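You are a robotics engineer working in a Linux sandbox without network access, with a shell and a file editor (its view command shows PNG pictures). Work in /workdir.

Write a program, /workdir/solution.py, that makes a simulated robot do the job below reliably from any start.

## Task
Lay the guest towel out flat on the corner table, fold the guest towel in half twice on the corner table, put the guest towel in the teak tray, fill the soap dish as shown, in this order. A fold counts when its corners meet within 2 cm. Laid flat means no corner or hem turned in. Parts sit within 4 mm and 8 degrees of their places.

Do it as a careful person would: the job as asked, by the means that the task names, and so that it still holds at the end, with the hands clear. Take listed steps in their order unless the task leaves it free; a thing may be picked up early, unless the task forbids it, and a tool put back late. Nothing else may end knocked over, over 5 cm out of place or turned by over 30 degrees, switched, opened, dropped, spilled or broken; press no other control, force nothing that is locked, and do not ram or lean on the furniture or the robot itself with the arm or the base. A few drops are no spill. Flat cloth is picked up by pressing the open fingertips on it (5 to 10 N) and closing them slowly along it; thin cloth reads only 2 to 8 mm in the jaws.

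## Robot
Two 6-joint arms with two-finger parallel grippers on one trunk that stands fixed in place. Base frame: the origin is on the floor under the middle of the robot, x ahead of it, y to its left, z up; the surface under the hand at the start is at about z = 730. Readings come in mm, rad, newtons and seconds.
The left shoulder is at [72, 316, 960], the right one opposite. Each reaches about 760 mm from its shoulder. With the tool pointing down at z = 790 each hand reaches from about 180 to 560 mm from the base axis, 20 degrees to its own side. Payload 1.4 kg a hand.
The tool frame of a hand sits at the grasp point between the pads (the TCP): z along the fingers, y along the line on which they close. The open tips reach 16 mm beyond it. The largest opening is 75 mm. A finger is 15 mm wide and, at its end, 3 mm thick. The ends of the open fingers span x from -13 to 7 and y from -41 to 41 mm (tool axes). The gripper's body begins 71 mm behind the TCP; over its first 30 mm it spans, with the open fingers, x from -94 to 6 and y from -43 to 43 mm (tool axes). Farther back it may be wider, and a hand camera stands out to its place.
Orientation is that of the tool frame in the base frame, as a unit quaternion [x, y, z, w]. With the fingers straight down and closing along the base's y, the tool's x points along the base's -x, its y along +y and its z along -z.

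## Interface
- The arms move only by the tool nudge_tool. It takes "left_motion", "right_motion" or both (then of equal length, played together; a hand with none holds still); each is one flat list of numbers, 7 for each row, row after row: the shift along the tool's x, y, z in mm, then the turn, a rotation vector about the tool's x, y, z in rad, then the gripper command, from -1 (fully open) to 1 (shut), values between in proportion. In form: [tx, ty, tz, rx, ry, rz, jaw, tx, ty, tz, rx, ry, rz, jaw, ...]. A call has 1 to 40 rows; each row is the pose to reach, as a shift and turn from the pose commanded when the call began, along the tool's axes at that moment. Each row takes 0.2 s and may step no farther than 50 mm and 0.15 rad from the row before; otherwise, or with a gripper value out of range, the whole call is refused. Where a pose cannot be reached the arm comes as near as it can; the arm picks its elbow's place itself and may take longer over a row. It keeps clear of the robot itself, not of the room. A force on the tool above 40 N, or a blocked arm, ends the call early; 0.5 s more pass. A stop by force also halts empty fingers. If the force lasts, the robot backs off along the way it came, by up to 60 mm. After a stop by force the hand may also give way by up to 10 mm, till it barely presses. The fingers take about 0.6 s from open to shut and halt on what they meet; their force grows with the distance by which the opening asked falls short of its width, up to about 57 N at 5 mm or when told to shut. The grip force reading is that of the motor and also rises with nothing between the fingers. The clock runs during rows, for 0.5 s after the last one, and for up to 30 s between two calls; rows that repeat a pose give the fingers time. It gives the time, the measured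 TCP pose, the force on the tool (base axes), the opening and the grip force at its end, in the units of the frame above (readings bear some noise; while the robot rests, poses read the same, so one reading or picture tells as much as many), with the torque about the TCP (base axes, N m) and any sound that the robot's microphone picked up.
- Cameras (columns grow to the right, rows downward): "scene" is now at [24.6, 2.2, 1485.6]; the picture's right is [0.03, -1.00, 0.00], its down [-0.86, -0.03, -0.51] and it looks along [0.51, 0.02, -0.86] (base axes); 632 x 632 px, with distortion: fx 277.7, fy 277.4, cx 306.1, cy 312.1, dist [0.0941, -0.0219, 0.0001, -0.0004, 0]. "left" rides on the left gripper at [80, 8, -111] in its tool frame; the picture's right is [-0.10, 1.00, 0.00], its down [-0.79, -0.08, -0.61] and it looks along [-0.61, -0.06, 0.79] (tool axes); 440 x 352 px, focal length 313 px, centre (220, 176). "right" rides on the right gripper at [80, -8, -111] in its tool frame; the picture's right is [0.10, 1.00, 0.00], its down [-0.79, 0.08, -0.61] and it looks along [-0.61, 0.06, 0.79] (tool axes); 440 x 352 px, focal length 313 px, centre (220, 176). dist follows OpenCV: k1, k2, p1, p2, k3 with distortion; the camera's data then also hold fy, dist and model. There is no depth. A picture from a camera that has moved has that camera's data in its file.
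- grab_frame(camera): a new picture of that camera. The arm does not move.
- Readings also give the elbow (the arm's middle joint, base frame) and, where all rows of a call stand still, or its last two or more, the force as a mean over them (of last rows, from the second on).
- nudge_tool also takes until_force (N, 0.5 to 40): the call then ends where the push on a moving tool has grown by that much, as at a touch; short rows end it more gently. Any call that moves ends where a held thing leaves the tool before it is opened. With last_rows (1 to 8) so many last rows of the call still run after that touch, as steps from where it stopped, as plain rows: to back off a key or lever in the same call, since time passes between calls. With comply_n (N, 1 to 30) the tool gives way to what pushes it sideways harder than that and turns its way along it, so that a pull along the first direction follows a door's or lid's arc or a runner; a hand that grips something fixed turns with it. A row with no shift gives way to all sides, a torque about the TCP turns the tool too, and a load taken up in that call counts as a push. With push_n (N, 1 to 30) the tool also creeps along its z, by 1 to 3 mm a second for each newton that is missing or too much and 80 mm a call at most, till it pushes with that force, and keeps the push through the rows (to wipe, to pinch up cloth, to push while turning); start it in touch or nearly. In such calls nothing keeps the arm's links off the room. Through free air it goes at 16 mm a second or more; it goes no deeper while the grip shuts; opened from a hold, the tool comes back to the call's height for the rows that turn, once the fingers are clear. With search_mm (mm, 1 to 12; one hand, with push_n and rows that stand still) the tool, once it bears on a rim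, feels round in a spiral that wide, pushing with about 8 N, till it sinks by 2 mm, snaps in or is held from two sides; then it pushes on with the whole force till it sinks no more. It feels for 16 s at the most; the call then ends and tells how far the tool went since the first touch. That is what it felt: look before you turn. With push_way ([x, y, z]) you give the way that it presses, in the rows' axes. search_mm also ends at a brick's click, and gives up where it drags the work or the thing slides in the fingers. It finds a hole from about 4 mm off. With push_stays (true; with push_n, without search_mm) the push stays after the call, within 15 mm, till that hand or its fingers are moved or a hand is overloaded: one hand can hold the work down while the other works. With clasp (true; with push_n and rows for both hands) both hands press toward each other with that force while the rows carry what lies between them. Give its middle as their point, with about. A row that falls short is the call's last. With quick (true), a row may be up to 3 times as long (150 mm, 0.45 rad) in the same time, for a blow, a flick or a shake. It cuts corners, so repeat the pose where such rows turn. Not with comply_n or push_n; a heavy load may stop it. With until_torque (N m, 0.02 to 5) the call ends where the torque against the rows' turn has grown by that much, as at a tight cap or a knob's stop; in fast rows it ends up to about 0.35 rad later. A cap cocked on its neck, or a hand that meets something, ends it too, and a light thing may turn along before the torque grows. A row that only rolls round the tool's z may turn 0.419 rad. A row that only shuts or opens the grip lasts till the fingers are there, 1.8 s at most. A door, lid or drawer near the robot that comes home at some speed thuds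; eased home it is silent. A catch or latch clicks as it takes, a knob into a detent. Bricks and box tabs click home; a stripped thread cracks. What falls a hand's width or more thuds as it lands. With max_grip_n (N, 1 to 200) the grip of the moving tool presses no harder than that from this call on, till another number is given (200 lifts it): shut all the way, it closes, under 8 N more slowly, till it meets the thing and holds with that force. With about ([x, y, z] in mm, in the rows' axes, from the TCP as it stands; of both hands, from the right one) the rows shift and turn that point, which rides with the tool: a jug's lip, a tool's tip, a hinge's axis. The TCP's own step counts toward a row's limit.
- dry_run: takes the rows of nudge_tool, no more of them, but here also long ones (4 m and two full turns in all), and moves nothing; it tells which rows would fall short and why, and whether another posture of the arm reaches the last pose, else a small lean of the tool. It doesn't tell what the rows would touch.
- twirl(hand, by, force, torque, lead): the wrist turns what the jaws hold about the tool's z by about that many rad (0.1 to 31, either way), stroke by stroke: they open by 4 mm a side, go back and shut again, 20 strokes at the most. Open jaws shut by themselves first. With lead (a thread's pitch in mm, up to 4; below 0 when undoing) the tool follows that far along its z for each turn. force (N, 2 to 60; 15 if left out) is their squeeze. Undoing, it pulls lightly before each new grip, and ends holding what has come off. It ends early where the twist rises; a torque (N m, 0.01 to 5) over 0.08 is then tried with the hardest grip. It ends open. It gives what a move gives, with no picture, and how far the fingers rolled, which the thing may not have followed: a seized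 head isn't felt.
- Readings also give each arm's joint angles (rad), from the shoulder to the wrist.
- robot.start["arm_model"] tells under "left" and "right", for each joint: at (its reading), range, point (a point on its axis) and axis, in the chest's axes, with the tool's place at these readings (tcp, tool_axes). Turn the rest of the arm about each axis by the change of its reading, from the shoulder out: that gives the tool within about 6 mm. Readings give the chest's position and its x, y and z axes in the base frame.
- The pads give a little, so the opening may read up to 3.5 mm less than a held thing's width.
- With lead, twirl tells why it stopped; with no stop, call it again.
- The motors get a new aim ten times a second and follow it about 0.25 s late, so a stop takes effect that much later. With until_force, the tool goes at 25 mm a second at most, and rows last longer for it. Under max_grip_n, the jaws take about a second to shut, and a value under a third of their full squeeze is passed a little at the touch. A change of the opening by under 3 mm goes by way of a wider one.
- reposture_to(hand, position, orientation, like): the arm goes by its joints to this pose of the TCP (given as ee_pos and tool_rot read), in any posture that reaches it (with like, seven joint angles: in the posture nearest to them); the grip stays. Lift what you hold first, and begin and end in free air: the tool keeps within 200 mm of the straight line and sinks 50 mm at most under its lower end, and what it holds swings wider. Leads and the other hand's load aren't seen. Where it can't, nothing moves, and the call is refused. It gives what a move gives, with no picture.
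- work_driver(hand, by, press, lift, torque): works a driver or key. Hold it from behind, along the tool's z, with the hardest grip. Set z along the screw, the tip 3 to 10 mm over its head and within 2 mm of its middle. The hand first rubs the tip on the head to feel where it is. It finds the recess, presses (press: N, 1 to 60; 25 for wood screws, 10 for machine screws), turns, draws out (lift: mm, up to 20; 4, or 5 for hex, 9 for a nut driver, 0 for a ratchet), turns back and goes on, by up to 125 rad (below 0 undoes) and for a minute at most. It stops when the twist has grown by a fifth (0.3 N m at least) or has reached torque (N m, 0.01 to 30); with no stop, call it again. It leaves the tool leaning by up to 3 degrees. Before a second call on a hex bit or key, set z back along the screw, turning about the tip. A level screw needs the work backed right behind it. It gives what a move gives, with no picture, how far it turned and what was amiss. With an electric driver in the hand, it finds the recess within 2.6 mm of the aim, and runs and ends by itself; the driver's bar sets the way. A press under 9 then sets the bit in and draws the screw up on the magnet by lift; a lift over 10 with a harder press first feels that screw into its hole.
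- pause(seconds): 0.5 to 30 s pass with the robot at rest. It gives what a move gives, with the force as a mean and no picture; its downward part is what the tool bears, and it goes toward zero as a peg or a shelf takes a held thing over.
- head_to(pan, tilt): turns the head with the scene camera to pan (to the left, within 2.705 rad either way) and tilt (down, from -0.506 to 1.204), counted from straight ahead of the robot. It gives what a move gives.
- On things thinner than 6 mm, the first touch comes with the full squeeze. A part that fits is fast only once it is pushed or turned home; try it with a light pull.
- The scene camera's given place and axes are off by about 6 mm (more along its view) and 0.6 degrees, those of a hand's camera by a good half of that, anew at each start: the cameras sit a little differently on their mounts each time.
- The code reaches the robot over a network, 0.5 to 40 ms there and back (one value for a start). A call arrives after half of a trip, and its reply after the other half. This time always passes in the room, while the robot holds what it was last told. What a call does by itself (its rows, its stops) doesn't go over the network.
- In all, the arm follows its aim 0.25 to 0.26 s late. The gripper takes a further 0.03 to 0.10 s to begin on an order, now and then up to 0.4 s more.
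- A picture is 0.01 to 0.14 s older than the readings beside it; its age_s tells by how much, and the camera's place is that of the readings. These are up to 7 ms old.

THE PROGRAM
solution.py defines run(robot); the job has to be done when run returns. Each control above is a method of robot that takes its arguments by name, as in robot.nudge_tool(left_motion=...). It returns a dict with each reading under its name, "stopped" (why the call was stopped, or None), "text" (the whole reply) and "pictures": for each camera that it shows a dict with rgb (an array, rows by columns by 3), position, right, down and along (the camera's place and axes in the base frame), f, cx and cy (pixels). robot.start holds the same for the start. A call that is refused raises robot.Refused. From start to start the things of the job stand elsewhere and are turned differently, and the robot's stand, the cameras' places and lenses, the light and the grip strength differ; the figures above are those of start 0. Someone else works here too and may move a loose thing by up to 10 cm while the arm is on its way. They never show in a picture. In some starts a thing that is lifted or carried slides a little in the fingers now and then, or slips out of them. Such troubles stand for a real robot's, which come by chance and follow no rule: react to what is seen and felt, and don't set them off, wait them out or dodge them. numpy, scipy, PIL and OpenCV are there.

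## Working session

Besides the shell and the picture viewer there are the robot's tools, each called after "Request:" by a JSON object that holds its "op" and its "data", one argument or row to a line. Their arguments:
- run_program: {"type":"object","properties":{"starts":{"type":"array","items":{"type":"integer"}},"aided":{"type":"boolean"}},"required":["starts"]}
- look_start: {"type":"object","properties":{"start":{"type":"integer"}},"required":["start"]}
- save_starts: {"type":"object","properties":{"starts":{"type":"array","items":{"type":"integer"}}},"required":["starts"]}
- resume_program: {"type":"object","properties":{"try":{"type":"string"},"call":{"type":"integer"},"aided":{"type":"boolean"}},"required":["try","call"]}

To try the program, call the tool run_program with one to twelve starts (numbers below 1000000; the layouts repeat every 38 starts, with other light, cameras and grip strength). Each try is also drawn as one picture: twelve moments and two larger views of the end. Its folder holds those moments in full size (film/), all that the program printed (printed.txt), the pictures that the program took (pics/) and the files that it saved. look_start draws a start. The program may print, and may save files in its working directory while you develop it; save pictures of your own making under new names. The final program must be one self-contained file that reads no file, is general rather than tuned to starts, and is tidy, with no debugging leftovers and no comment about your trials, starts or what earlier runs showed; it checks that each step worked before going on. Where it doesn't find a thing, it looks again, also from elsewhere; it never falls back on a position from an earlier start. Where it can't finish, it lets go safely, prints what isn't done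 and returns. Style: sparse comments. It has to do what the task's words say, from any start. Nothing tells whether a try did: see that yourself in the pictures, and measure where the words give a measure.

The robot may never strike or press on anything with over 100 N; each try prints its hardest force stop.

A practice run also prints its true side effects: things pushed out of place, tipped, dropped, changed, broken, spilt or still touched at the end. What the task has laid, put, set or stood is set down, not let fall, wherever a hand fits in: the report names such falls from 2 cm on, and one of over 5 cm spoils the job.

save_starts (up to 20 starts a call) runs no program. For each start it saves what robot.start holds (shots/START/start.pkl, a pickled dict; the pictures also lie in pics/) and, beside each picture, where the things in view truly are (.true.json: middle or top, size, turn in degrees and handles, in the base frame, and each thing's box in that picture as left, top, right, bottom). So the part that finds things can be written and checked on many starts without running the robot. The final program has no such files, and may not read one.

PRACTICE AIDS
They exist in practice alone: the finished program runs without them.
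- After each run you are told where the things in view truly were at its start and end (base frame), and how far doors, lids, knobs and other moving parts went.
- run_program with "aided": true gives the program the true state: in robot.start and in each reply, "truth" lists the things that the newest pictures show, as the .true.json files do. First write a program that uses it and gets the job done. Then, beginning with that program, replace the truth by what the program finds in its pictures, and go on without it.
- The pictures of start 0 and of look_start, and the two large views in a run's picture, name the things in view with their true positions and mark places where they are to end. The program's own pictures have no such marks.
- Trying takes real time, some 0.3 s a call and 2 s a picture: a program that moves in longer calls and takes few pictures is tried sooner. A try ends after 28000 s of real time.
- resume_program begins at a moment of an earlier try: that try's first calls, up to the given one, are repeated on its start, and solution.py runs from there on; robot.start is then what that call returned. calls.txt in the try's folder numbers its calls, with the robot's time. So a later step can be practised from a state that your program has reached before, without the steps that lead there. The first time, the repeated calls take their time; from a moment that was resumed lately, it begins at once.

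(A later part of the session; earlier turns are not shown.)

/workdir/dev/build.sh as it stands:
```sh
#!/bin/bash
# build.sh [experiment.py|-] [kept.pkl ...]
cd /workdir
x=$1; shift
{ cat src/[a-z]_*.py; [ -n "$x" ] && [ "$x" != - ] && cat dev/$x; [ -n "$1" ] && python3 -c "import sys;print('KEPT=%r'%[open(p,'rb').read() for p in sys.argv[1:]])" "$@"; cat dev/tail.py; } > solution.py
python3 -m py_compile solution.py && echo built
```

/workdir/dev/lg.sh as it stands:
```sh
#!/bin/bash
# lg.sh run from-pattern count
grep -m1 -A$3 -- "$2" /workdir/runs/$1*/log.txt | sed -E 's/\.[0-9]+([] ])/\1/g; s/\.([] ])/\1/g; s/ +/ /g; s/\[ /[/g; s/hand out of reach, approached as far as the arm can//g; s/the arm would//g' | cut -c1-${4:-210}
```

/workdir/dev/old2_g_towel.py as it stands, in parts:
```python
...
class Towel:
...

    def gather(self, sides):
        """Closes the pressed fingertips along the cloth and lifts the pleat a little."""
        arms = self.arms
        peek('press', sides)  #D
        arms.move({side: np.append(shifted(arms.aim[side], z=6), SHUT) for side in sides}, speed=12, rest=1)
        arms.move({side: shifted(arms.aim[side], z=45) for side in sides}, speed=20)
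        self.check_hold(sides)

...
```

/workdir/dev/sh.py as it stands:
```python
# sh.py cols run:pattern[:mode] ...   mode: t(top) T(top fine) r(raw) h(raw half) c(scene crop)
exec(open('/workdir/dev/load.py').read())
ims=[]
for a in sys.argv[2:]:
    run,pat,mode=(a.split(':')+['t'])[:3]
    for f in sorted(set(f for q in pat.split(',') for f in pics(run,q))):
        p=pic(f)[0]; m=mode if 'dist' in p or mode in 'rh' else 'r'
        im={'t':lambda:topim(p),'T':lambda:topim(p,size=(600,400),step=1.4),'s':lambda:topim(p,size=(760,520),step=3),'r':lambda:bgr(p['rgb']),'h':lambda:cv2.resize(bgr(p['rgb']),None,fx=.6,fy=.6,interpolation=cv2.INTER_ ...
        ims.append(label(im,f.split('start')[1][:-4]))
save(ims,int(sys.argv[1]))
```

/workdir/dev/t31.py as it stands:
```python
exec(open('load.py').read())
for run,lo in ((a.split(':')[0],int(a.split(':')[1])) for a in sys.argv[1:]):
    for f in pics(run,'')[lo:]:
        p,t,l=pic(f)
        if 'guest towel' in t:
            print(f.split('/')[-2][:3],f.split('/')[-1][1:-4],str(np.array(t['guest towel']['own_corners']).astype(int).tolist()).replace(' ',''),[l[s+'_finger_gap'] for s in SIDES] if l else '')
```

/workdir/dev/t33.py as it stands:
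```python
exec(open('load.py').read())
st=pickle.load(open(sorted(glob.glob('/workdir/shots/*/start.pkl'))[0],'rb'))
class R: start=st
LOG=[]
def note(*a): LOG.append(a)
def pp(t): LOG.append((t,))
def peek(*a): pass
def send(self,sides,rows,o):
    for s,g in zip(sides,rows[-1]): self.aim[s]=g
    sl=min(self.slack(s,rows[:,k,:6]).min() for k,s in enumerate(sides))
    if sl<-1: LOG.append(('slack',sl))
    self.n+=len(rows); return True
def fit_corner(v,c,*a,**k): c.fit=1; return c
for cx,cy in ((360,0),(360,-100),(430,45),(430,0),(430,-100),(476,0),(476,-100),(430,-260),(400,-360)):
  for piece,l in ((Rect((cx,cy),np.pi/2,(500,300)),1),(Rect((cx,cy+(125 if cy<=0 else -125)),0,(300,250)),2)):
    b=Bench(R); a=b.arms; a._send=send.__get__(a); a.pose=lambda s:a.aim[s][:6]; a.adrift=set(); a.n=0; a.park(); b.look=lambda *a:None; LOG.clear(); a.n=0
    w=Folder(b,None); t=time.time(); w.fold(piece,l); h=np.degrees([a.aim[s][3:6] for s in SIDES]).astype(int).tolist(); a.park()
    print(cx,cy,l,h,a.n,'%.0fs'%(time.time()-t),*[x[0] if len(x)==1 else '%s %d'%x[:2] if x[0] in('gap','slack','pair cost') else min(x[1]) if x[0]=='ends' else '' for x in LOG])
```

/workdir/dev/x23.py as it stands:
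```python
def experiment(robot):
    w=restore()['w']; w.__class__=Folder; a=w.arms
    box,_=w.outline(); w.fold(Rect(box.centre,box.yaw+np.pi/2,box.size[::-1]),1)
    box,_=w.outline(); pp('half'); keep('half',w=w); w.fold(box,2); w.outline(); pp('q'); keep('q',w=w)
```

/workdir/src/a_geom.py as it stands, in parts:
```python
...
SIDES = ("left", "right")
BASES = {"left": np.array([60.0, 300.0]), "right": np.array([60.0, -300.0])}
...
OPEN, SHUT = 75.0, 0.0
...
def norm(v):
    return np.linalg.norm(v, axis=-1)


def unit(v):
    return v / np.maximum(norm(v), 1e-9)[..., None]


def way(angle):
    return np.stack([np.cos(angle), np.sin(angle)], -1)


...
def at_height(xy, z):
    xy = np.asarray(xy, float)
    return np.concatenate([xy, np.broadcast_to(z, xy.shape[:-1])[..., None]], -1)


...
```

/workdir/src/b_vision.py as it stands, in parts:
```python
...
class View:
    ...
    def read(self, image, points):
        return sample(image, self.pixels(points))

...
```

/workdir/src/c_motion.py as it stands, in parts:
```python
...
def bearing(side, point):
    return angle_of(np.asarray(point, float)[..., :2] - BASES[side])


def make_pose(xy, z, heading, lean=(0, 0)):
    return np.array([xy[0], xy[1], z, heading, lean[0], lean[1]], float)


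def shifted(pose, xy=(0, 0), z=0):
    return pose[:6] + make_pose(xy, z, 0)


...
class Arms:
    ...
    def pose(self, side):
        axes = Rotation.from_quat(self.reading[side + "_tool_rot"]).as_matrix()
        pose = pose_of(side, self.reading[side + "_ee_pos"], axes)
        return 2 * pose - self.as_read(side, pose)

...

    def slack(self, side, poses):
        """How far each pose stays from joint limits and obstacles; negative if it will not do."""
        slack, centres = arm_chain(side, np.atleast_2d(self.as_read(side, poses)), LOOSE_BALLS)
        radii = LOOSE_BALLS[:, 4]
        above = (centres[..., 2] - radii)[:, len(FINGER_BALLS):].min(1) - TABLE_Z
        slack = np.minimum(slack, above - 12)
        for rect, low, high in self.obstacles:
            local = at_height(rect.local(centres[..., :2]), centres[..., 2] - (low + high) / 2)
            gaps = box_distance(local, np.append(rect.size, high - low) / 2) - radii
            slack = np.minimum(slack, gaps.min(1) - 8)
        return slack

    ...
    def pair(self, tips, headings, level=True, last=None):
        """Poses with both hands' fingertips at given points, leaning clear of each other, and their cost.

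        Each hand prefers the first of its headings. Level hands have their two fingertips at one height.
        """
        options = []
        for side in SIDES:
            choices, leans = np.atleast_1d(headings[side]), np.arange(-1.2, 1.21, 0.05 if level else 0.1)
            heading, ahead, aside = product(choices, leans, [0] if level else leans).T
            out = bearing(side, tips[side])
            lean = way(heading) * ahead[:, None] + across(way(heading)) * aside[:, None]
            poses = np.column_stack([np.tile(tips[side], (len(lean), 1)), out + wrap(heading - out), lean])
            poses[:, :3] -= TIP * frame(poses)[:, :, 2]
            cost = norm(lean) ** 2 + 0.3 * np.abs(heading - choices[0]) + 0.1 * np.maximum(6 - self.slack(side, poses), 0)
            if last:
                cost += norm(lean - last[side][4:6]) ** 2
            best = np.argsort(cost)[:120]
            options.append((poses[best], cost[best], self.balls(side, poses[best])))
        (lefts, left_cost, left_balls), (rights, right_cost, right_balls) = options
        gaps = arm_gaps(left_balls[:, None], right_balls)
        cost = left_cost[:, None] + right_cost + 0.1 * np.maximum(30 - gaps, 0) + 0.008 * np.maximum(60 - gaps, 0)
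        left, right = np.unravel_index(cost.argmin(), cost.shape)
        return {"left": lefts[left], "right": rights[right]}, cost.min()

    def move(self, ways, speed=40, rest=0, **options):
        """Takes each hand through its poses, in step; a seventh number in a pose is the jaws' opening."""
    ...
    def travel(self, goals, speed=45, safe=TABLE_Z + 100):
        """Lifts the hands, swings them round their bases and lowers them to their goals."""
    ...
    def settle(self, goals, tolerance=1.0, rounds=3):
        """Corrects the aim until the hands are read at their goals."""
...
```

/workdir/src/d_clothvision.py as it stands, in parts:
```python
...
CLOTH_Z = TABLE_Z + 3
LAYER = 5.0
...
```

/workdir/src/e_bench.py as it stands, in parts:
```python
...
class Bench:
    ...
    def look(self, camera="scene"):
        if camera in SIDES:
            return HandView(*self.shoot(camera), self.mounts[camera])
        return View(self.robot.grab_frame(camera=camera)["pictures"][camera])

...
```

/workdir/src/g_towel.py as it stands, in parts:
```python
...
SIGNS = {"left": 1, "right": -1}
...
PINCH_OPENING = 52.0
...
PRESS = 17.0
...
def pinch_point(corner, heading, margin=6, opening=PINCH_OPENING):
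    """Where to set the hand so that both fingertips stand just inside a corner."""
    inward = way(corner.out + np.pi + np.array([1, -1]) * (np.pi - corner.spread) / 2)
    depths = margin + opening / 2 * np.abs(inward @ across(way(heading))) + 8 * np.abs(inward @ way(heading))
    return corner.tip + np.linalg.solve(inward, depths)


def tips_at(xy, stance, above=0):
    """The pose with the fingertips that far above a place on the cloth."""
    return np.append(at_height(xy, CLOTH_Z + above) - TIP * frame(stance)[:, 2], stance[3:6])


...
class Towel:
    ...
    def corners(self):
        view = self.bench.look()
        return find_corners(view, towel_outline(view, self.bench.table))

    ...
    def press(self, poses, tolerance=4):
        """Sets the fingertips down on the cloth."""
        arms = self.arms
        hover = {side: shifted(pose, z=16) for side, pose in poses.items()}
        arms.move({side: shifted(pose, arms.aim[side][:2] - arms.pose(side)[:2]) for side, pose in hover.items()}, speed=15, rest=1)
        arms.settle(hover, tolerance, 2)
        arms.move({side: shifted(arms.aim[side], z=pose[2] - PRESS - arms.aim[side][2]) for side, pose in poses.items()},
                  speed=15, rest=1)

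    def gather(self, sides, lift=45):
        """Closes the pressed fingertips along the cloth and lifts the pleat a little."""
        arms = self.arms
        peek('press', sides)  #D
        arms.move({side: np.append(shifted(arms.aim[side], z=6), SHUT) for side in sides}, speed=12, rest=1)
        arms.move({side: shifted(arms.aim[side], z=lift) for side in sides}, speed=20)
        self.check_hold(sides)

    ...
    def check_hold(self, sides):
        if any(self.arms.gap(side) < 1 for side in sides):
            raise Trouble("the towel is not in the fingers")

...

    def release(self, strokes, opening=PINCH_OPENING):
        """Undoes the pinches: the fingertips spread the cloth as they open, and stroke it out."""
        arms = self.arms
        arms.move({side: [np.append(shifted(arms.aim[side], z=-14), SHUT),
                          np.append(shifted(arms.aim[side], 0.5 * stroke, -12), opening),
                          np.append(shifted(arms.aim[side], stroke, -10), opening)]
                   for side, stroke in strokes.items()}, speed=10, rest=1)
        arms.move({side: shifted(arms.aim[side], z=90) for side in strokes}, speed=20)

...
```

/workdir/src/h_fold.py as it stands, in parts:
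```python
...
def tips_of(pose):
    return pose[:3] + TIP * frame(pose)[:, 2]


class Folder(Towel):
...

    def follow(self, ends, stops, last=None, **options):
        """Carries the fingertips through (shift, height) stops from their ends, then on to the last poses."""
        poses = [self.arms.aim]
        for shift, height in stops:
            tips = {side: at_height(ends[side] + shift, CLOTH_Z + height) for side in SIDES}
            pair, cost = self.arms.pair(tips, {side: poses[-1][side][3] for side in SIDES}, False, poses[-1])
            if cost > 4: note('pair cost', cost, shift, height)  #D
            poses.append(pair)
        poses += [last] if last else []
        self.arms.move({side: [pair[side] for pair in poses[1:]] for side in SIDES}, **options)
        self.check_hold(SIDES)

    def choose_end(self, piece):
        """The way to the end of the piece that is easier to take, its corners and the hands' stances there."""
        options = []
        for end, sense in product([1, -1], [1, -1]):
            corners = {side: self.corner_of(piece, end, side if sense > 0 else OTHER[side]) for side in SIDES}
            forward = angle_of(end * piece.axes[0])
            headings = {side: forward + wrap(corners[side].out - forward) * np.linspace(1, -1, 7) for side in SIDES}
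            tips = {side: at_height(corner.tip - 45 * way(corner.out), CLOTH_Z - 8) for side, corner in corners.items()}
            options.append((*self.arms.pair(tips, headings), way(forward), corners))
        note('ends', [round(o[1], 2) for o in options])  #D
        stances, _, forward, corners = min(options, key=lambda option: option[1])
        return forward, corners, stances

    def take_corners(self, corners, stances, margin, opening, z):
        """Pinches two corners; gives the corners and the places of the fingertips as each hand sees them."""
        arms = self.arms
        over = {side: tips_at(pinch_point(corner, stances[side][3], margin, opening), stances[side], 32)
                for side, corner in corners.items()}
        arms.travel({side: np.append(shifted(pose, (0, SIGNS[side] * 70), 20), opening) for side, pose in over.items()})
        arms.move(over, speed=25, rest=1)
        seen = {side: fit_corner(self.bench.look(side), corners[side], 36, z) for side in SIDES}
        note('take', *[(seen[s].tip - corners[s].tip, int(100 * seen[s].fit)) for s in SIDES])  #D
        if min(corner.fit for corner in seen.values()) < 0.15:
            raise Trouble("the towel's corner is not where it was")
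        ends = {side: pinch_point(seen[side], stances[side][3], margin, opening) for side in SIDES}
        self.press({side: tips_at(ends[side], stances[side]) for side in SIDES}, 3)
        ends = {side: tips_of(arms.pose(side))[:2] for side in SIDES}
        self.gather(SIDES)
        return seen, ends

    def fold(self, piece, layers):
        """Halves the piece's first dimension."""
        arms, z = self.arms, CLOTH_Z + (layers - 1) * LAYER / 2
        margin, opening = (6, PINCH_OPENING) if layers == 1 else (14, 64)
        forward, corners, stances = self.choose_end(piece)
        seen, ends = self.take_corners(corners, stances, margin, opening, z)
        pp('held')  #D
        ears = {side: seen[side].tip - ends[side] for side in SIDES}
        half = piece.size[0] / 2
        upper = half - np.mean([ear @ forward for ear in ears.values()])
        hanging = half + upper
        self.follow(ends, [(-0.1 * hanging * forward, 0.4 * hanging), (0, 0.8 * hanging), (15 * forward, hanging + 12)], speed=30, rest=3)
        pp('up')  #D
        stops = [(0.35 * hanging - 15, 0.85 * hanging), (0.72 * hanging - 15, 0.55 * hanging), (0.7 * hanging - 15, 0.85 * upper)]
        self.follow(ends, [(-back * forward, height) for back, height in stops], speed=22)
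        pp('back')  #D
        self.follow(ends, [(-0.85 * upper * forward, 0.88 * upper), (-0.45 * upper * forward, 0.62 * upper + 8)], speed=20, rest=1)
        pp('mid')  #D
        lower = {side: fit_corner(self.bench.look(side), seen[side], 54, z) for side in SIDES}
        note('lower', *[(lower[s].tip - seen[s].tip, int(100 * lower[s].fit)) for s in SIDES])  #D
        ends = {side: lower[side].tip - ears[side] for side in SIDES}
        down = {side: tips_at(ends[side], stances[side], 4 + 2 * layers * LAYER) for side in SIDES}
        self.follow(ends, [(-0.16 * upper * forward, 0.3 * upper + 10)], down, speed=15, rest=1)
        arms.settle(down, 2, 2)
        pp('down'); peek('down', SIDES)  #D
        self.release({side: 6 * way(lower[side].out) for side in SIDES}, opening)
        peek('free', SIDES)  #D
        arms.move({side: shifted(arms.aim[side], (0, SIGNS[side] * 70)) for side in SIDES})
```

```bash
cd /workdir; python3 - <<'E'
c=open('src/c_motion.py').read()
c=c.replace('''            cost = norm(lean) ** 2 + 0.3 * np.abs(heading - choices[0]) + 0.1 * np.maximum(6 - self.slack(side, poses), 0)
''','''            slack = np.min([self.slack(side, poses + make_pose((0, 0), rise, 0)) for rise in (-18, 18)], 0)
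            cost = norm(lean) ** 2 + 0.3 * np.abs(heading - choices[0]) + 0.2 * np.maximum(3 - slack, 0)
''')
open('src/c_motion.py','w').write(c)
h=open('src/h_fold.py').read()
i=h.index('    def follow('); j=h.index('    def choose_end')
h=h[:i]+'''    def track(self, ends, stops, start):
        """The ways of both hands through (shift, height) stops from their ends; a shift of None parts them."""
        poses = [start]
        for shift, height in stops:
            shifts = {side: 60 * unit(BASES[side] - ends[side]) + (0, 40 * SIGNS[side]) if shift is None else shift for side in SIDES}
            tips = {side: at_height(ends[side] + shifts[side], CLOTH_Z + height) for side in SIDES}
            pair, cost = self.arms.pair(tips, {side: poses[-1][side][3] for side in SIDES}, height < 40, poses[-1])
            if cost > 4: note('pair cost', cost, shift, height)  #D
            poses.append(pair)
        return {side: [pair[side] for pair in poses[1:]] for side in SIDES}

    def follow(self, ends, stops, **options):
        ways = self.track(ends, stops, self.arms.aim)
        self.arms.move(ways, **options)
        return {side: poses[-1] for side, poses in ways.items()}

'''+h[j:]
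i=h.index('        over = {side: tips_at'); j=h.index('        seen = {side: fit_corner')
h=h[:i]+'''        ends = {side: pinch_point(corners[side], stances[side][3], margin, opening) for side in SIDES}
        arms.travel({side: np.append(poses[0], opening) for side, poses in self.track(ends, [(None, 70)], stances).items()})
        self.follow(ends, [(0, 32)], speed=25, rest=1)
'''+h[j:]
h=h.replace("self.press({side: tips_at(ends[side], stances[side]) for side in SIDES}, 3)","self.press({side: poses[0] for side, poses in self.track(ends, [(0, 0)], arms.aim).items()}, 3)")
h=h.replace("at_height(corner.tip - 45 * way(corner.out), CLOTH_Z - 8)","at_height(corner.tip - 50 * way(corner.out), CLOTH_Z)")
h=h.replace('''        down = {side: tips_at(ends[side], stances[side], 4 + 2 * layers * LAYER) for side in SIDES}
        self.follow(ends, [(-0.16 * upper * forward, 0.3 * upper + 10)], down, speed=15, rest=1)
        arms.settle(down, 2, 2)
''','''        stops = [(-0.16 * upper * forward, 0.3 * upper + 10), (0, 4 + 2 * layers * LAYER)]
        arms.settle(self.follow(ends, stops, speed=15, rest=1), 2, 2)
        self.check_hold(SIDES)
''')
h=h.replace("        arms.move({side: shifted(arms.aim[side], (0, SIGNS[side] * 70)) for side in SIDES})\n","        self.follow(ends, [(None, 110)])\n")
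h=h.replace("self.release({side: 6 * way(lower[side].out) for side in SIDES}, opening)","self.release({side: 6 * way(lower[side].out) for side in SIDES}, opening, 45)")
h=h.replace("self.gather(SIDES)","self.gather(SIDES, 35)")
open('src/h_fold.py','w').write(h)
g=open('src/g_towel.py').read()
g=g.replace("def release(self, strokes, opening=PINCH_OPENING):","def release(self, strokes, opening=PINCH_OPENING, lift=90):").replace("shifted(arms.aim[side], z=90) for side in strokes}","shifted(arms.aim[side], z=lift) for side in strokes}")
open('src/g_towel.py','w').write(g)
E
cd dev; python3 t33.py; cd ..; dev/build.sh x23.py runs/049_start{26,15,25}/keep_flat.pkl
```

```text
360 0 1 [[44, 0, 0], [135, -12, 4]] 223 1s 0.18  held gap 27 up back mid  down
360 0 2 [[44, -4, -4], [-29, 9, -5]] 126 1s 0.18  held up back mid  down
360 -100 1 [[45, -4, 4], [134, -16, 8]] 196 2s 0.13  held up back mid  down
360 -100 2 [[45, -4, -4], [-44, -4, 4]] 124 2s 0.06  held up back mid  down
430 45 1 [[-135, -8, -8], [-90, 0, 5]] 239 2s 0.6  held up back mid  down gap 25 gap 25
430 45 2 [[14, 16, 4], [-45, 0, 0]] 124 2s 0.39  held up back mid  down
430 0 1 [[45, 4, 4], [120, -11, 19]] 258 2s 0.75  gap 23 gap 23 gap 20 held gap 18 up back mid  down gap 18 gap 18
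430 0 2 [[45, 0, 0], [0, 17, 0]] 124 2s 0.49  held up back mid  down
430 -100 1 [[89, 0, -5], [135, 0, 0]] 228 2s 0.44  held gap 29 up back mid  down gap 21 gap 21
430 -100 2 [[45, 4, 4], [-14, 11, -2]] 128 2s 0.31  held up back mid  down
476 0 1 [[104, 1, -5], [105, -5, 22]] 312 2s 0.98  held up pair cost 6 pair cost 5 gap 9 back pair cost 4 gap 5 slack -13 mid  down
476 0 2 [[29, 9, 5], [14, 22, 5]] 113 1s 0.82  held up back mid  down
476 -100 1 [[104, 2, -11], [135, -8, 8]] 346 2s 1.38  held gap 23 slack -10 up pair cost 4 pair cost 6 pair cost 6 gap 18 back pair cost 5 pair cost 4 gap 9 mid  gap 3 slack -9 down
476 -100 2 [[15, 11, 2], [14, 16, 4]] 132 3s 0.75  held up back mid  down
430 -260 1 [[60, -2, -4], [44, 8, 8]] 191 1s 0.57  held up gap 20 back mid  down
430 -260 2 [[0, 22, 0], [-45, 0, 0]] 127 1s 0.54  held up back mid  down
400 -360 1 [[60, -2, -4], [44, 4, 4]] 228 2s 0.54  held gap 23 slack -4 up pair cost 6 pair cost 4 gap 25 slack -4 back mid  slack -11 down
400 -360 2 [[-180, 0, 0], [-135, -4, 4]] 185 2s 0.28  held up slack -12 back mid  down
built
```

Request:
{"op": "resume_program", "data": {
  "try": "049_start26",
  "call": 90,
  "aided": true
}}

```text
start 26: the program ran to its end; ended at 175 s after 12 calls; force stops 0; side effects: guest towel is still touched; picture: runs/053_start26/film.png
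truly, at the start (base frame, mm): guest towel middle [448.0, -8.0, 753.0], its own corners [[506.0, 82.0, 733.0], [394.0, -41.0, 733.0], [376.0, -168.0, 733.0], [554.0, 72.0, 733.0]], 24% lying open; soap drainer middle [305.0, 369.0, 741.0], turned 118.0 degrees; soap bar middle [314.0, 250.0, 740.0], turned 73.0 degrees; dish lid middle [528.0, 359.0, 756.0], turned -96.0 degrees; soap dish middle [432.0, 320.0, 738.0], turned -90.0 degrees
truly, at the end (base frame, mm): guest towel middle [416.0, -98.0, 734.0], its own corners [[302.0, 146.0, 738.0], [274.0, -346.0, 738.0], [569.0, -338.0, 733.0], [556.0, 155.0, 733.0]], 98% lying open; corner table top [495.0, -70.0, 730.0], turned -90.0 degrees; vanity tray top [471.0, -494.0, 736.0], turned -90.0 degrees; soap drainer middle [305.0, 369.0, 741.0], turned 118.0 degrees; soap bar middle [314.0, 250.0, 740.0], turned 73.0 degrees; dish lid middle [528.0, 359.0, 756.0], turned -96.0 degrees; soap dish middle [432.0, 320.0, 738.0], turned -90.0 degrees; leaflet middle [688.0, 271.0, 863.0], turned -88.0 degrees
<run_path>.Trouble: the towel is not in the fingers
calls 102 sim 175.1 real 49
```

```bash
cd /workdir; dev/lg.sh 053 'outline' 90 150 | grep -E '#|!!|pic p..._s'; python3 dev/sh.py 4 053:s_up,back,mid,half,s_q:t
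```

```text
# outline [423 -101] -0 [297 494 ] dent 11.23
# ends [np.float64(0.76), np.float64(1.24), np.float64(1.76), np.float64(12.78)]
# take (array([-6.5, -5 ]), 87) (array([-8.8, -11]), 79)Traceback (most recent call last):
  File "/workdir/dev/sh.py", line 10, in <module>
    save(ims,int(sys.argv[1]))
    ~~~~^^^^^^^^^^^^^^^^^^^^^^
  File "<string>", line 10, in save
  File "/workdir/dev/mont.py", line 3, in mont
    h=max(i.shape[0] for i in ims); w=max(i.shape[1] for i in ims)
ValueError: max() iterable argument is empty
```

View /workdir/v/s.png

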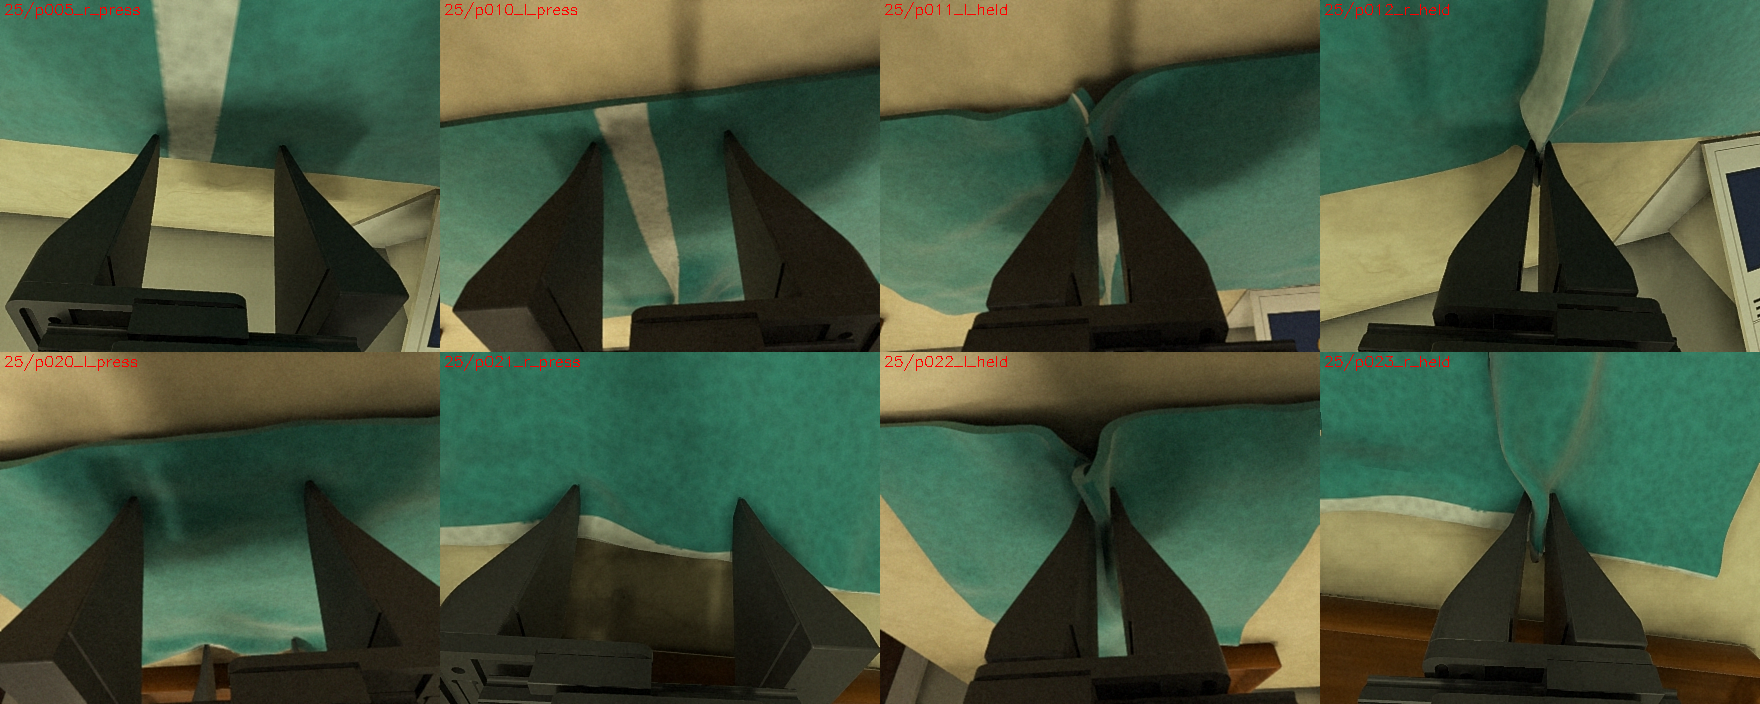

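```bash
cd /workdir; dev/lg.sh 053 'outline' 18 150; python3 dev/sh.py 4 053:_l,_r:h
```

```text
# outline [423 -101] -0 [297 494 ] dent 11.23
# ends [np.float64(0.76), np.float64(1.24), np.float64(1.76), np.float64(12.78)]
92 t167 l n20 [267 208 820 ] [89 3 -6] F [0 1 1] g 52 r n20 [497 29 822 ] [43 14 13] F [0 0 1] g 52.4
93 t169 l n5 [316 133 781] [89 3 -4] F [0 0 0] g 52 r n5 [540 106 776] [43 26 25] F [6 4 -2] g 52.4
94 pic p002_l
95 pic p003_r
# take (array([-6.5, -5 ]), 87) (array([-8.8, -11]), 79)
96 t170 l n3 [310 131 765] [89 3 -7] F [0 0 1] g 52 r n3 [532 99 764] [43 25 23] F [1 0 0] g 52.4
97 t171 l n1 [309 132 764] [89 2 -7] F [-3 0 3] g 52 r n1 [531 98 762] [43 24 23] F [-1 -1 0] g 52.4
98 t172 l n4 [313 123 751] [89 3 -9] F [-2 4 19] g 52 r n4 [535 102 743 ] [43 26 24] F [-8 -5 4] g 52.4
99 pic p004_l_press
100 pic p005_r_press
101 t174 l n6 [319 120 752] [89 4 -10] F [-2 1 10] g 5 r n6 [533 103 743] [43 26 24] F [0 -1 2] g 0.0
102 t175 l n2 [309 132 772] [89 2 -7] F [3 -2 -3] g 4 r n2 [526 97 760] [43 24 22] F [3 3 -1] g 0.0
Traceback (most recent call last):
 File "solution.py", line 1301, in run
 try: _main(_G['robot'])
 ~~~~~^^^^^^^^^^^^^
 File "solution.py", line 1234, in experiment
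```

View /workdir/v/s.png

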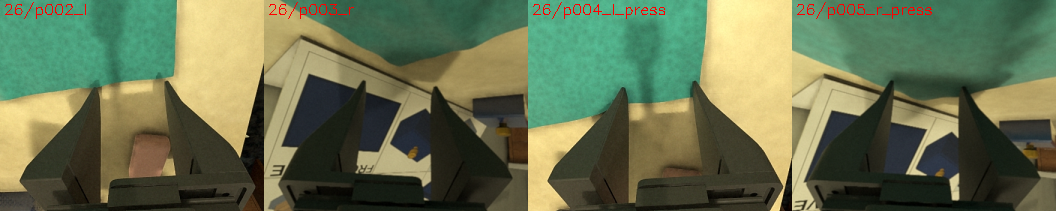

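```bash
cd /workdir; python3 - <<'E'
g=open('src/g_towel.py').read()
g=g.replace('''                  speed=15, rest=1)

    def gather''','''                  speed=15, rest=1)
        for _ in range(3):
            lacks = {side: 10 - arms.reading[side + "_ft_force"][2] for side in poses}
            deeper = {side: shifted(arms.aim[side], z=-min(lack * arms.give(side), 12)) for side, lack in lacks.items() if lack > 2.5}
            if deeper:
                arms.move(deeper)

    def gather''')
g=g.replace("arms.move({side: shifted(arms.aim[side], z=lift) for side in sides}, speed=20)","arms.move({side: shifted(arms.aim[side], z=arms.pose(side)[2] + 28 - arms.aim[side][2]) for side in sides}, speed=20)").replace("def gather(self, sides, lift=45):","def gather(self, sides):")
open('src/g_towel.py','w').write(g)
c=open('src/c_motion.py').read()
c=c.replace('''    def slack(self''','''    def give(self, side):
        """How far the hand yields upward for each newton."""
        return (norm(self.aim[side][:2] - BASES[side]) / 350) ** 2

    def slack(self''',1)
open('src/c_motion.py','w').write(c)
h=open('src/h_fold.py').read()
h=h.replace("self.gather(SIDES, 35)","self.gather(SIDES)")
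h=h.replace('''            shifts = {side: 60 * unit(BASES[side] - ends[side]) + (0, 40 * SIGNS[side]) if shift is None else shift for side in SIDES}
            tips = {side: at_height(ends[side] + shifts[side], CLOTH_Z + height) for side in SIDES}
''','''            shifts = {side: 60 * unit(BASES[side] - ends[side][:2]) + (0, 40 * SIGNS[side]) if shift is None else shift for side in SIDES}
            tips = {side: at_height(ends[side][:2] + shifts[side], ends[side][2] + height) for side in SIDES}
''')
h=h.replace("ends = {side: pinch_point(corners[side], stances[side][3], margin, opening) for side in SIDES}","ends = {side: at_height(pinch_point(corners[side], stances[side][3], margin, opening), z) for side in SIDES}")
h=h.replace("ends = {side: pinch_point(seen[side], stances[side][3], margin, opening) for side in SIDES}","ends = {side: at_height(pinch_point(seen[side], stances[side][3], margin, opening), z) for side in SIDES}")
h=h.replace("tips_of(arms.pose(side))[:2] for side","tips_of(arms.pose(side)) for side").replace("seen[side].tip - ends[side] for","seen[side].tip - ends[side][:2] for")
h=h.replace("ends = {side: lower[side].tip - ears[side] for side in SIDES}","ends = {side: at_height(lower[side].tip - ears[side], ends[side][2] + layers * LAYER) for side in SIDES}")
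h=h.replace("(0, 4 + 2 * layers * LAYER)]","(0, 8)]")
h=h.replace("fit_corner(self.bench.look(side), seen[side], 54, z)","fit_corner(self.bench.look(side), seen[side], 54, ends[side][2])")
h=h.replace('''        self.gather(SIDES)
''','''        seen = {side: fit_corner(self.bench.look(side), seen[side], 15, ends[side][2]) for side in SIDES}
        note('ears', *[(seen[s].tip - ends[s][:2], int(100 * seen[s].fit)) for s in SIDES])  #D
        self.gather(SIDES)
''')
h=h.replace("        self.release({side: 6","        arms.move({side: shifted(arms.aim[side], z=4 - 5 * arms.give(side)) for side in SIDES})\n        self.release({side: 6")
open('src/h_fold.py','w').write(h)
E
dev/build.sh x23.py runs/049_start{26,15,25}/keep_flat.pkl
```

```text
built
```

Request:
{"op": "resume_program", "data": {
  "try": "049_start26",
  "call": 90,
  "aided": true
}}

```text
start 26: the program ran to its end; ended at 178 s after 16 calls; force stops 0; side effects: guest towel is still touched; picture: runs/054_start26/film.png
truly, at the start (base frame, mm): guest towel middle [448.0, -8.0, 753.0], its own corners [[506.0, 82.0, 733.0], [394.0, -41.0, 733.0], [376.0, -168.0, 733.0], [554.0, 72.0, 733.0]], 24% lying open; soap drainer middle [305.0, 369.0, 741.0], turned 118.0 degrees; soap bar middle [314.0, 250.0, 740.0], turned 73.0 degrees; dish lid middle [528.0, 359.0, 756.0], turned -96.0 degrees; soap dish middle [432.0, 320.0, 738.0], turned -90.0 degrees
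truly, at the end (base frame, mm): guest towel middle [428.0, -82.0, 734.0], its own corners [[310.0, 145.0, 743.0], [295.0, -331.0, 738.0], [589.0, -310.0, 733.0], [543.0, 129.0, 733.0]], 93% lying open; corner table top [495.0, -70.0, 730.0], turned -90.0 degrees; vanity tray top [471.0, -494.0, 736.0], turned -90.0 degrees; soap drainer middle [305.0, 369.0, 741.0], turned 118.0 degrees; soap bar middle [314.0, 250.0, 740.0], turned 73.0 degrees; dish lid middle [528.0, 359.0, 756.0], turned -96.0 degrees; soap dish middle [432.0, 320.0, 738.0], turned -90.0 degrees; leaflet middle [688.0, 271.0, 863.0], turned -88.0 degrees
<run_path>.Trouble: the towel is not in the fingers
calls 106 sim 177.9 real 71
```

```bash
cd /workdir; dev/lg.sh 054 'outline' 120 150 | grep -E '#|!!|pic p..._s'; python3 dev/sh.py 4 054:s_up,back,mid,half,s_q:t
```

```text
# outline [423 -101] -0 [297 494 ] dent 11.21
# ends [np.float64(0.76), np.float64(1.24), np.float64(1.76), np.float64(12.78)]
# take (array([-6.2, -5 ]), 86) (array([-8.5, -10]), 79)
# ears (array([-28.5, 13]), 70) (array([30.8, 22]), 34)Traceback (most recent call last):
  File "/workdir/dev/sh.py", line 10, in <module>
    save(ims,int(sys.argv[1]))
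    ~~~~^^^^^^^^^^^^^^^^^^^^^^
  File "<string>", line 10, in save
  File "/workdir/dev/mont.py", line 3, in mont
    h=max(i.shape[0] for i in ims); w=max(i.shape[1] for i in ims)
ValueError: max() iterable argument is empty
```

```bash
cd /workdir; dev/lg.sh 054 'take' 13 150; python3 dev/sh.py 3 054:_r:r; ls runs/054*/ runs/054*/film; cd dev; python3 t31.py 054:0
```

```text
# take (array([-6.2, -5 ]), 86) (array([-8.5, -10]), 79)
96 t170 l n3 [312 130 766] [89 3 -7] F [0 0 1] g 52 r n3 [531 99 762] [44 24 23] F [0 0 0] g 52.4
97 t172 l n4 [315 122 751] [89 3 -10] F [-3 4 19] g 52 r n4 [536 104 743] [44 26 25] F [-1 -1 2] g 52.4
98 t172 r n1 [541 107 741] [44 27 25] F [-4 -5 4] g 52.4
99 t174 r n1 [543 112 731] [44 24 26] F [5 4 5] g 51.5
100 t174 r n1 [546 116 740] [45 25 25] F [-2 -1 10] g 51.5
101 pic p004_l
102 pic p005_r
# ears (array([-28.5, 13]), 70) (array([30.8, 22]), 34)
103 pic p006_l_press
104 pic p007_r_press
105 t177 l n6 [322 117 752] [89 4 -11] F [1 1 9] g 4 r n6 [550 120 740] [44 30 23] F [1 2 6] g 0.0
106 t178 l n4 [311 130 779] [89 2 -7] F [-1 0 -4] g 4 r n4 [535 102 777] [44 29 20] F [-10 -9 2] g 0.0
Traceback (most recent call last):
runs/054_start26/:
calls.txt
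film
film.png
log.txt
p001_s.pkl
p002_l.pkl
p003_r.pkl
p004_l.pkl
p005_r.pkl
p006_l_press.pkl
p007_r_press.pkl
pics
printed.txt
solution.py

runs/054_start26/film:
00_161s.png
01_161s.png
02_161s.png
03_161s.png
04_161s.png
05_161s.png
06_161s.png
07_170s.png
08_170s.png
09_170s.png
10_178s.png
11_178s.png
054 001_s [[278,146,733],[269,-346,738],[564,-351,733],[566,143,733]] 
054 002_l [[278,146,733],[269,-346,738],[564,-351,733],[566,143,733]] [52.2, 52.4]
054 003_r [[278,146,733],[269,-346,738],[564,-351,733],[566,143,733]] [52.2, 52.4]
054 004_l [[284,136,731],[283,-334,738],[577,-329,733],[579,168,733]] [52.2, 51.5]
054 005_r [[284,136,731],[283,-334,738],[577,-329,733],[579,168,733]] [52.2, 51.5]
054 006_l_press [[284,136,731],[283,-334,738],[577,-329,733],[579,168,733]] [52.2, 51.5]
054 007_r_press [[284,136,731],[283,-334,738],[577,-329,733],[579,168,733]] [52.2, 51.5]
```

View /workdir/v/s.png

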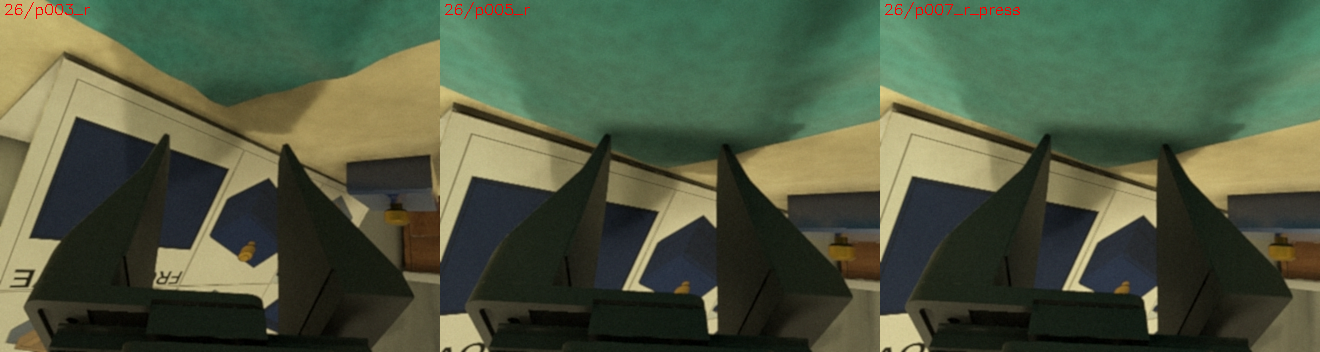

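```bash
cd /workdir; python3 - <<'E'
g=open('src/g_towel.py').read()
i=g.index("        arms.move({side: shifted(arms.aim[side], z=pose[2] - PRESS"); j=g.index("    def gather")
g=g[:i]+'''        arms.move({side: shifted(arms.deeper(side, 9 * arms.give(side)), z=pose[2] - arms.aim[side][2])
                   for side, pose in poses.items()}, speed=15, rest=1)
        for _ in range(3):
            lacks = {side: 9 - arms.reading[side + "_ft_force"][2] for side in poses}
            deeper = {side: arms.deeper(side, min(lack * arms.give(side), 12)) for side, lack in lacks.items() if lack > 2}
            if deeper:
                arms.move(deeper, speed=6)

'''+g[j:]
g=g.replace("np.append(shifted(arms.aim[side], z=6), SHUT) for side in sides}","np.append(arms.deeper(side, -3 * arms.give(side)), SHUT) for side in sides}")
g=g.replace('''        arms.move({side: [np.append(shifted(arms.aim[side], z=-14), SHUT),
                          np.append(shifted(arms.aim[side], 0.5 * stroke, -12), opening),
                          np.append(shifted(arms.aim[side], stroke, -10), opening)]
''','''        down = {side: arms.deeper(side, 7 + 3 * arms.give(side)) for side in strokes}
        arms.move({side: [down[side], np.append(shifted(down[side], stroke / 2, 2), opening), shifted(down[side], stroke, 4)]
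''')
open('src/g_towel.py','w').write(g)
c=open('src/c_motion.py').read()
c=c.replace('''    def slack(self''','''    def deeper(self, side, depth):
        """The aim, shifted so that the yielding arm presses straight down."""
        return shifted(self.aim[side], -0.45 * depth * way(bearing(side, self.aim[side])), -depth)

    def slack(self''',1)
open('src/c_motion.py','w').write(c)
h=open('src/h_fold.py').read()
h=h.replace("        arms.move({side: shifted(arms.aim[side], z=4 - 5 * arms.give(side)) for side in SIDES})\n","")
h=h.replace("(0, 8)]","(0, 6)]")
h=h.replace("stances[side][3], margin, opening)","stances[side][3], margin + 12 * norm(stances[side][4:]), opening)").replace("(6, PINCH_OPENING) if layers == 1 else (14, 64)","(7, PINCH_OPENING) if layers == 1 else (13, 64)")
open('src/h_fold.py','w').write(h)
E
dev/build.sh x23.py runs/049_start{26,15,25}/keep_flat.pkl
```

```text
built
```

Request:
{"op": "resume_program", "data": {
  "try": "049_start26",
  "call": 90,
  "aided": true
}}

```text
start 26: the program ran to its end; ended at 205 s after 28 calls; force stops 0; side effects: guest towel is still touched; picture: runs/055_start26/film.png
truly, at the start (base frame, mm): guest towel middle [448.0, -8.0, 753.0], its own corners [[506.0, 82.0, 733.0], [394.0, -41.0, 733.0], [376.0, -168.0, 733.0], [554.0, 72.0, 733.0]], 24% lying open; soap drainer middle [305.0, 369.0, 741.0], turned 118.0 degrees; soap bar middle [314.0, 250.0, 740.0], turned 73.0 degrees; dish lid middle [528.0, 359.0, 756.0], turned -96.0 degrees; soap dish middle [432.0, 320.0, 738.0], turned -90.0 degrees
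truly, at the end (base frame, mm): guest towel middle [426.0, -9.0, 738.0], its own corners [[296.0, 80.0, 747.0], [273.0, 66.0, 733.0], [568.0, 67.0, 735.0], [530.0, 147.0, 733.0]], 48% lying open; vanity tray top [471.0, -494.0, 736.0], turned -90.0 degrees; soap drainer middle [305.0, 369.0, 741.0], turned 118.0 degrees; soap bar middle [314.0, 250.0, 740.0], turned 73.0 degrees; dish lid middle [528.0, 359.0, 756.0], turned -96.0 degrees; leaflet middle [688.0, 271.0, 863.0], turned -88.0 degrees; soap dish middle [432.0, 320.0, 738.0], turned -90.0 degrees
up [2,-43,-434] [35,-87,-429]
mid [-16,22,-142] [25,14,-94]
<run_path>.Trouble: the towel is not in the fingers
calls 118 sim 205.0 real 227
```

```bash
cd /workdir; dev/lg.sh 055 'outline' 120 150 | grep -E '#|!!|pic p..._s'; python3 dev/sh.py 4 055:s_up,back,mid,half,s_q:t
```

```text
# outline [423 -101] -0 [297 494 ] dent 11.23
# ends [np.float64(0.76), np.float64(1.24), np.float64(1.76), np.float64(12.78)]
# take (array([-6.8, -4 ]), 86) (array([-7 , -10]), 80)
# ears (array([-34.4, 14]), 82) (array([42.6, 41]), 38)
107 pic p008_s_held [[303,144,744],[283,-341,738],[577,-321,733],[537,140,738]] 0 772.0
# pair cost 10 [0 15 ] 477.77
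109 pic p009_s_up [[316,144,1176],[318,101,742],[588,72,788],[553,159,1217]] 0 1226.0
# pair cost 6 [-2 -148 ] 395.91
# pair cost 8 [-5 -320] 256.17
# pair cost 4 [-4 -311 ] 185.94
110 t190 l n31 [327 -132 1044] [85 -48 -56] F [-3 -1 -1] g 3 r n31 [522 -182 1033] [43 15 47] F [5 -1 1] g 3 !! None ['left : row 20 (row 20: joint 4,
111 pic p010_s_back [[308,-138,1025],[278,70,733],[573,54,736],[567,-141,999]] 0 1049.0
113 pic p011_s_mid [[294,48,875],[278,70,733],[573,54,736],[548,40,830]] 0 898.0
# lower (array([-16 , -58]), 34) (array([62.2, 3 ]), 46)
# pair cost 4 [-0 -35 ] 75.63
# pair cost 9 0 6
# gap -14.32
116 t203 l n40 [342 85 797] [88 11 -28] F [9 8 -2] g 3 r n40 [580 68 757] [46 67 -17] F [-11 -1 4] g 3 !! None ['right : row 36 (row 36: the arm is st
# gap -17.09
117 t204 l n7 [306 74 789] [86 3 -29] F [0 1 0] g 3 r n7 [580 73 740] [45 68 -15] F [3 2 -1] g 0 !! stopped in row 3 (right hand): the held thing left
# gap -11.85
118 t205 l n5 [300 72 784] [85 1 -28] F [-3 2 2] g 3 r n5 [585 80 764] [44 69 -15] F [-2 -1 4] g 0 !! None ['right : row 2 (row 2: the arm is stretche
```

```bash
cd /workdir; python3 dev/sh.py 4 055:s_up,back,mid:c 055:p012,p013,p005:r
```

```text
(no output)
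```

View /workdir/v/s.png

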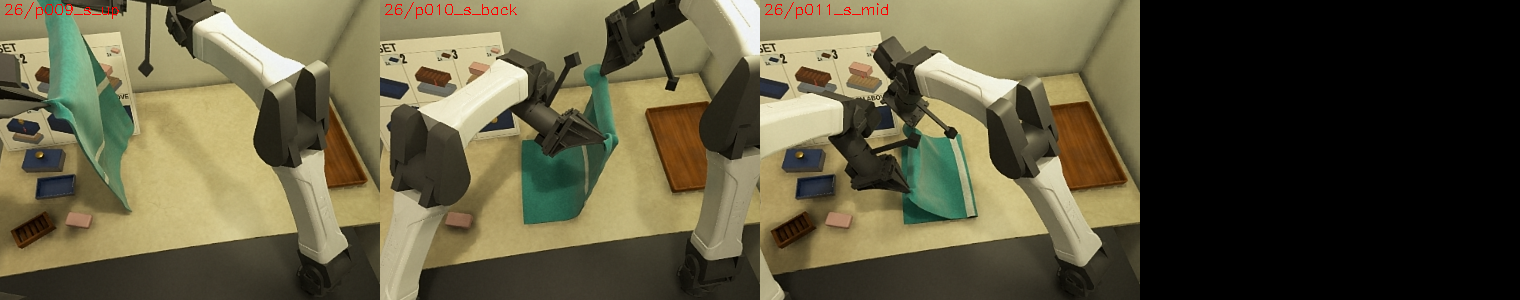

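```bash
cd /workdir; python3 dev/sh.py 4 055:012,013,005:r
```

```text
(no output)
```

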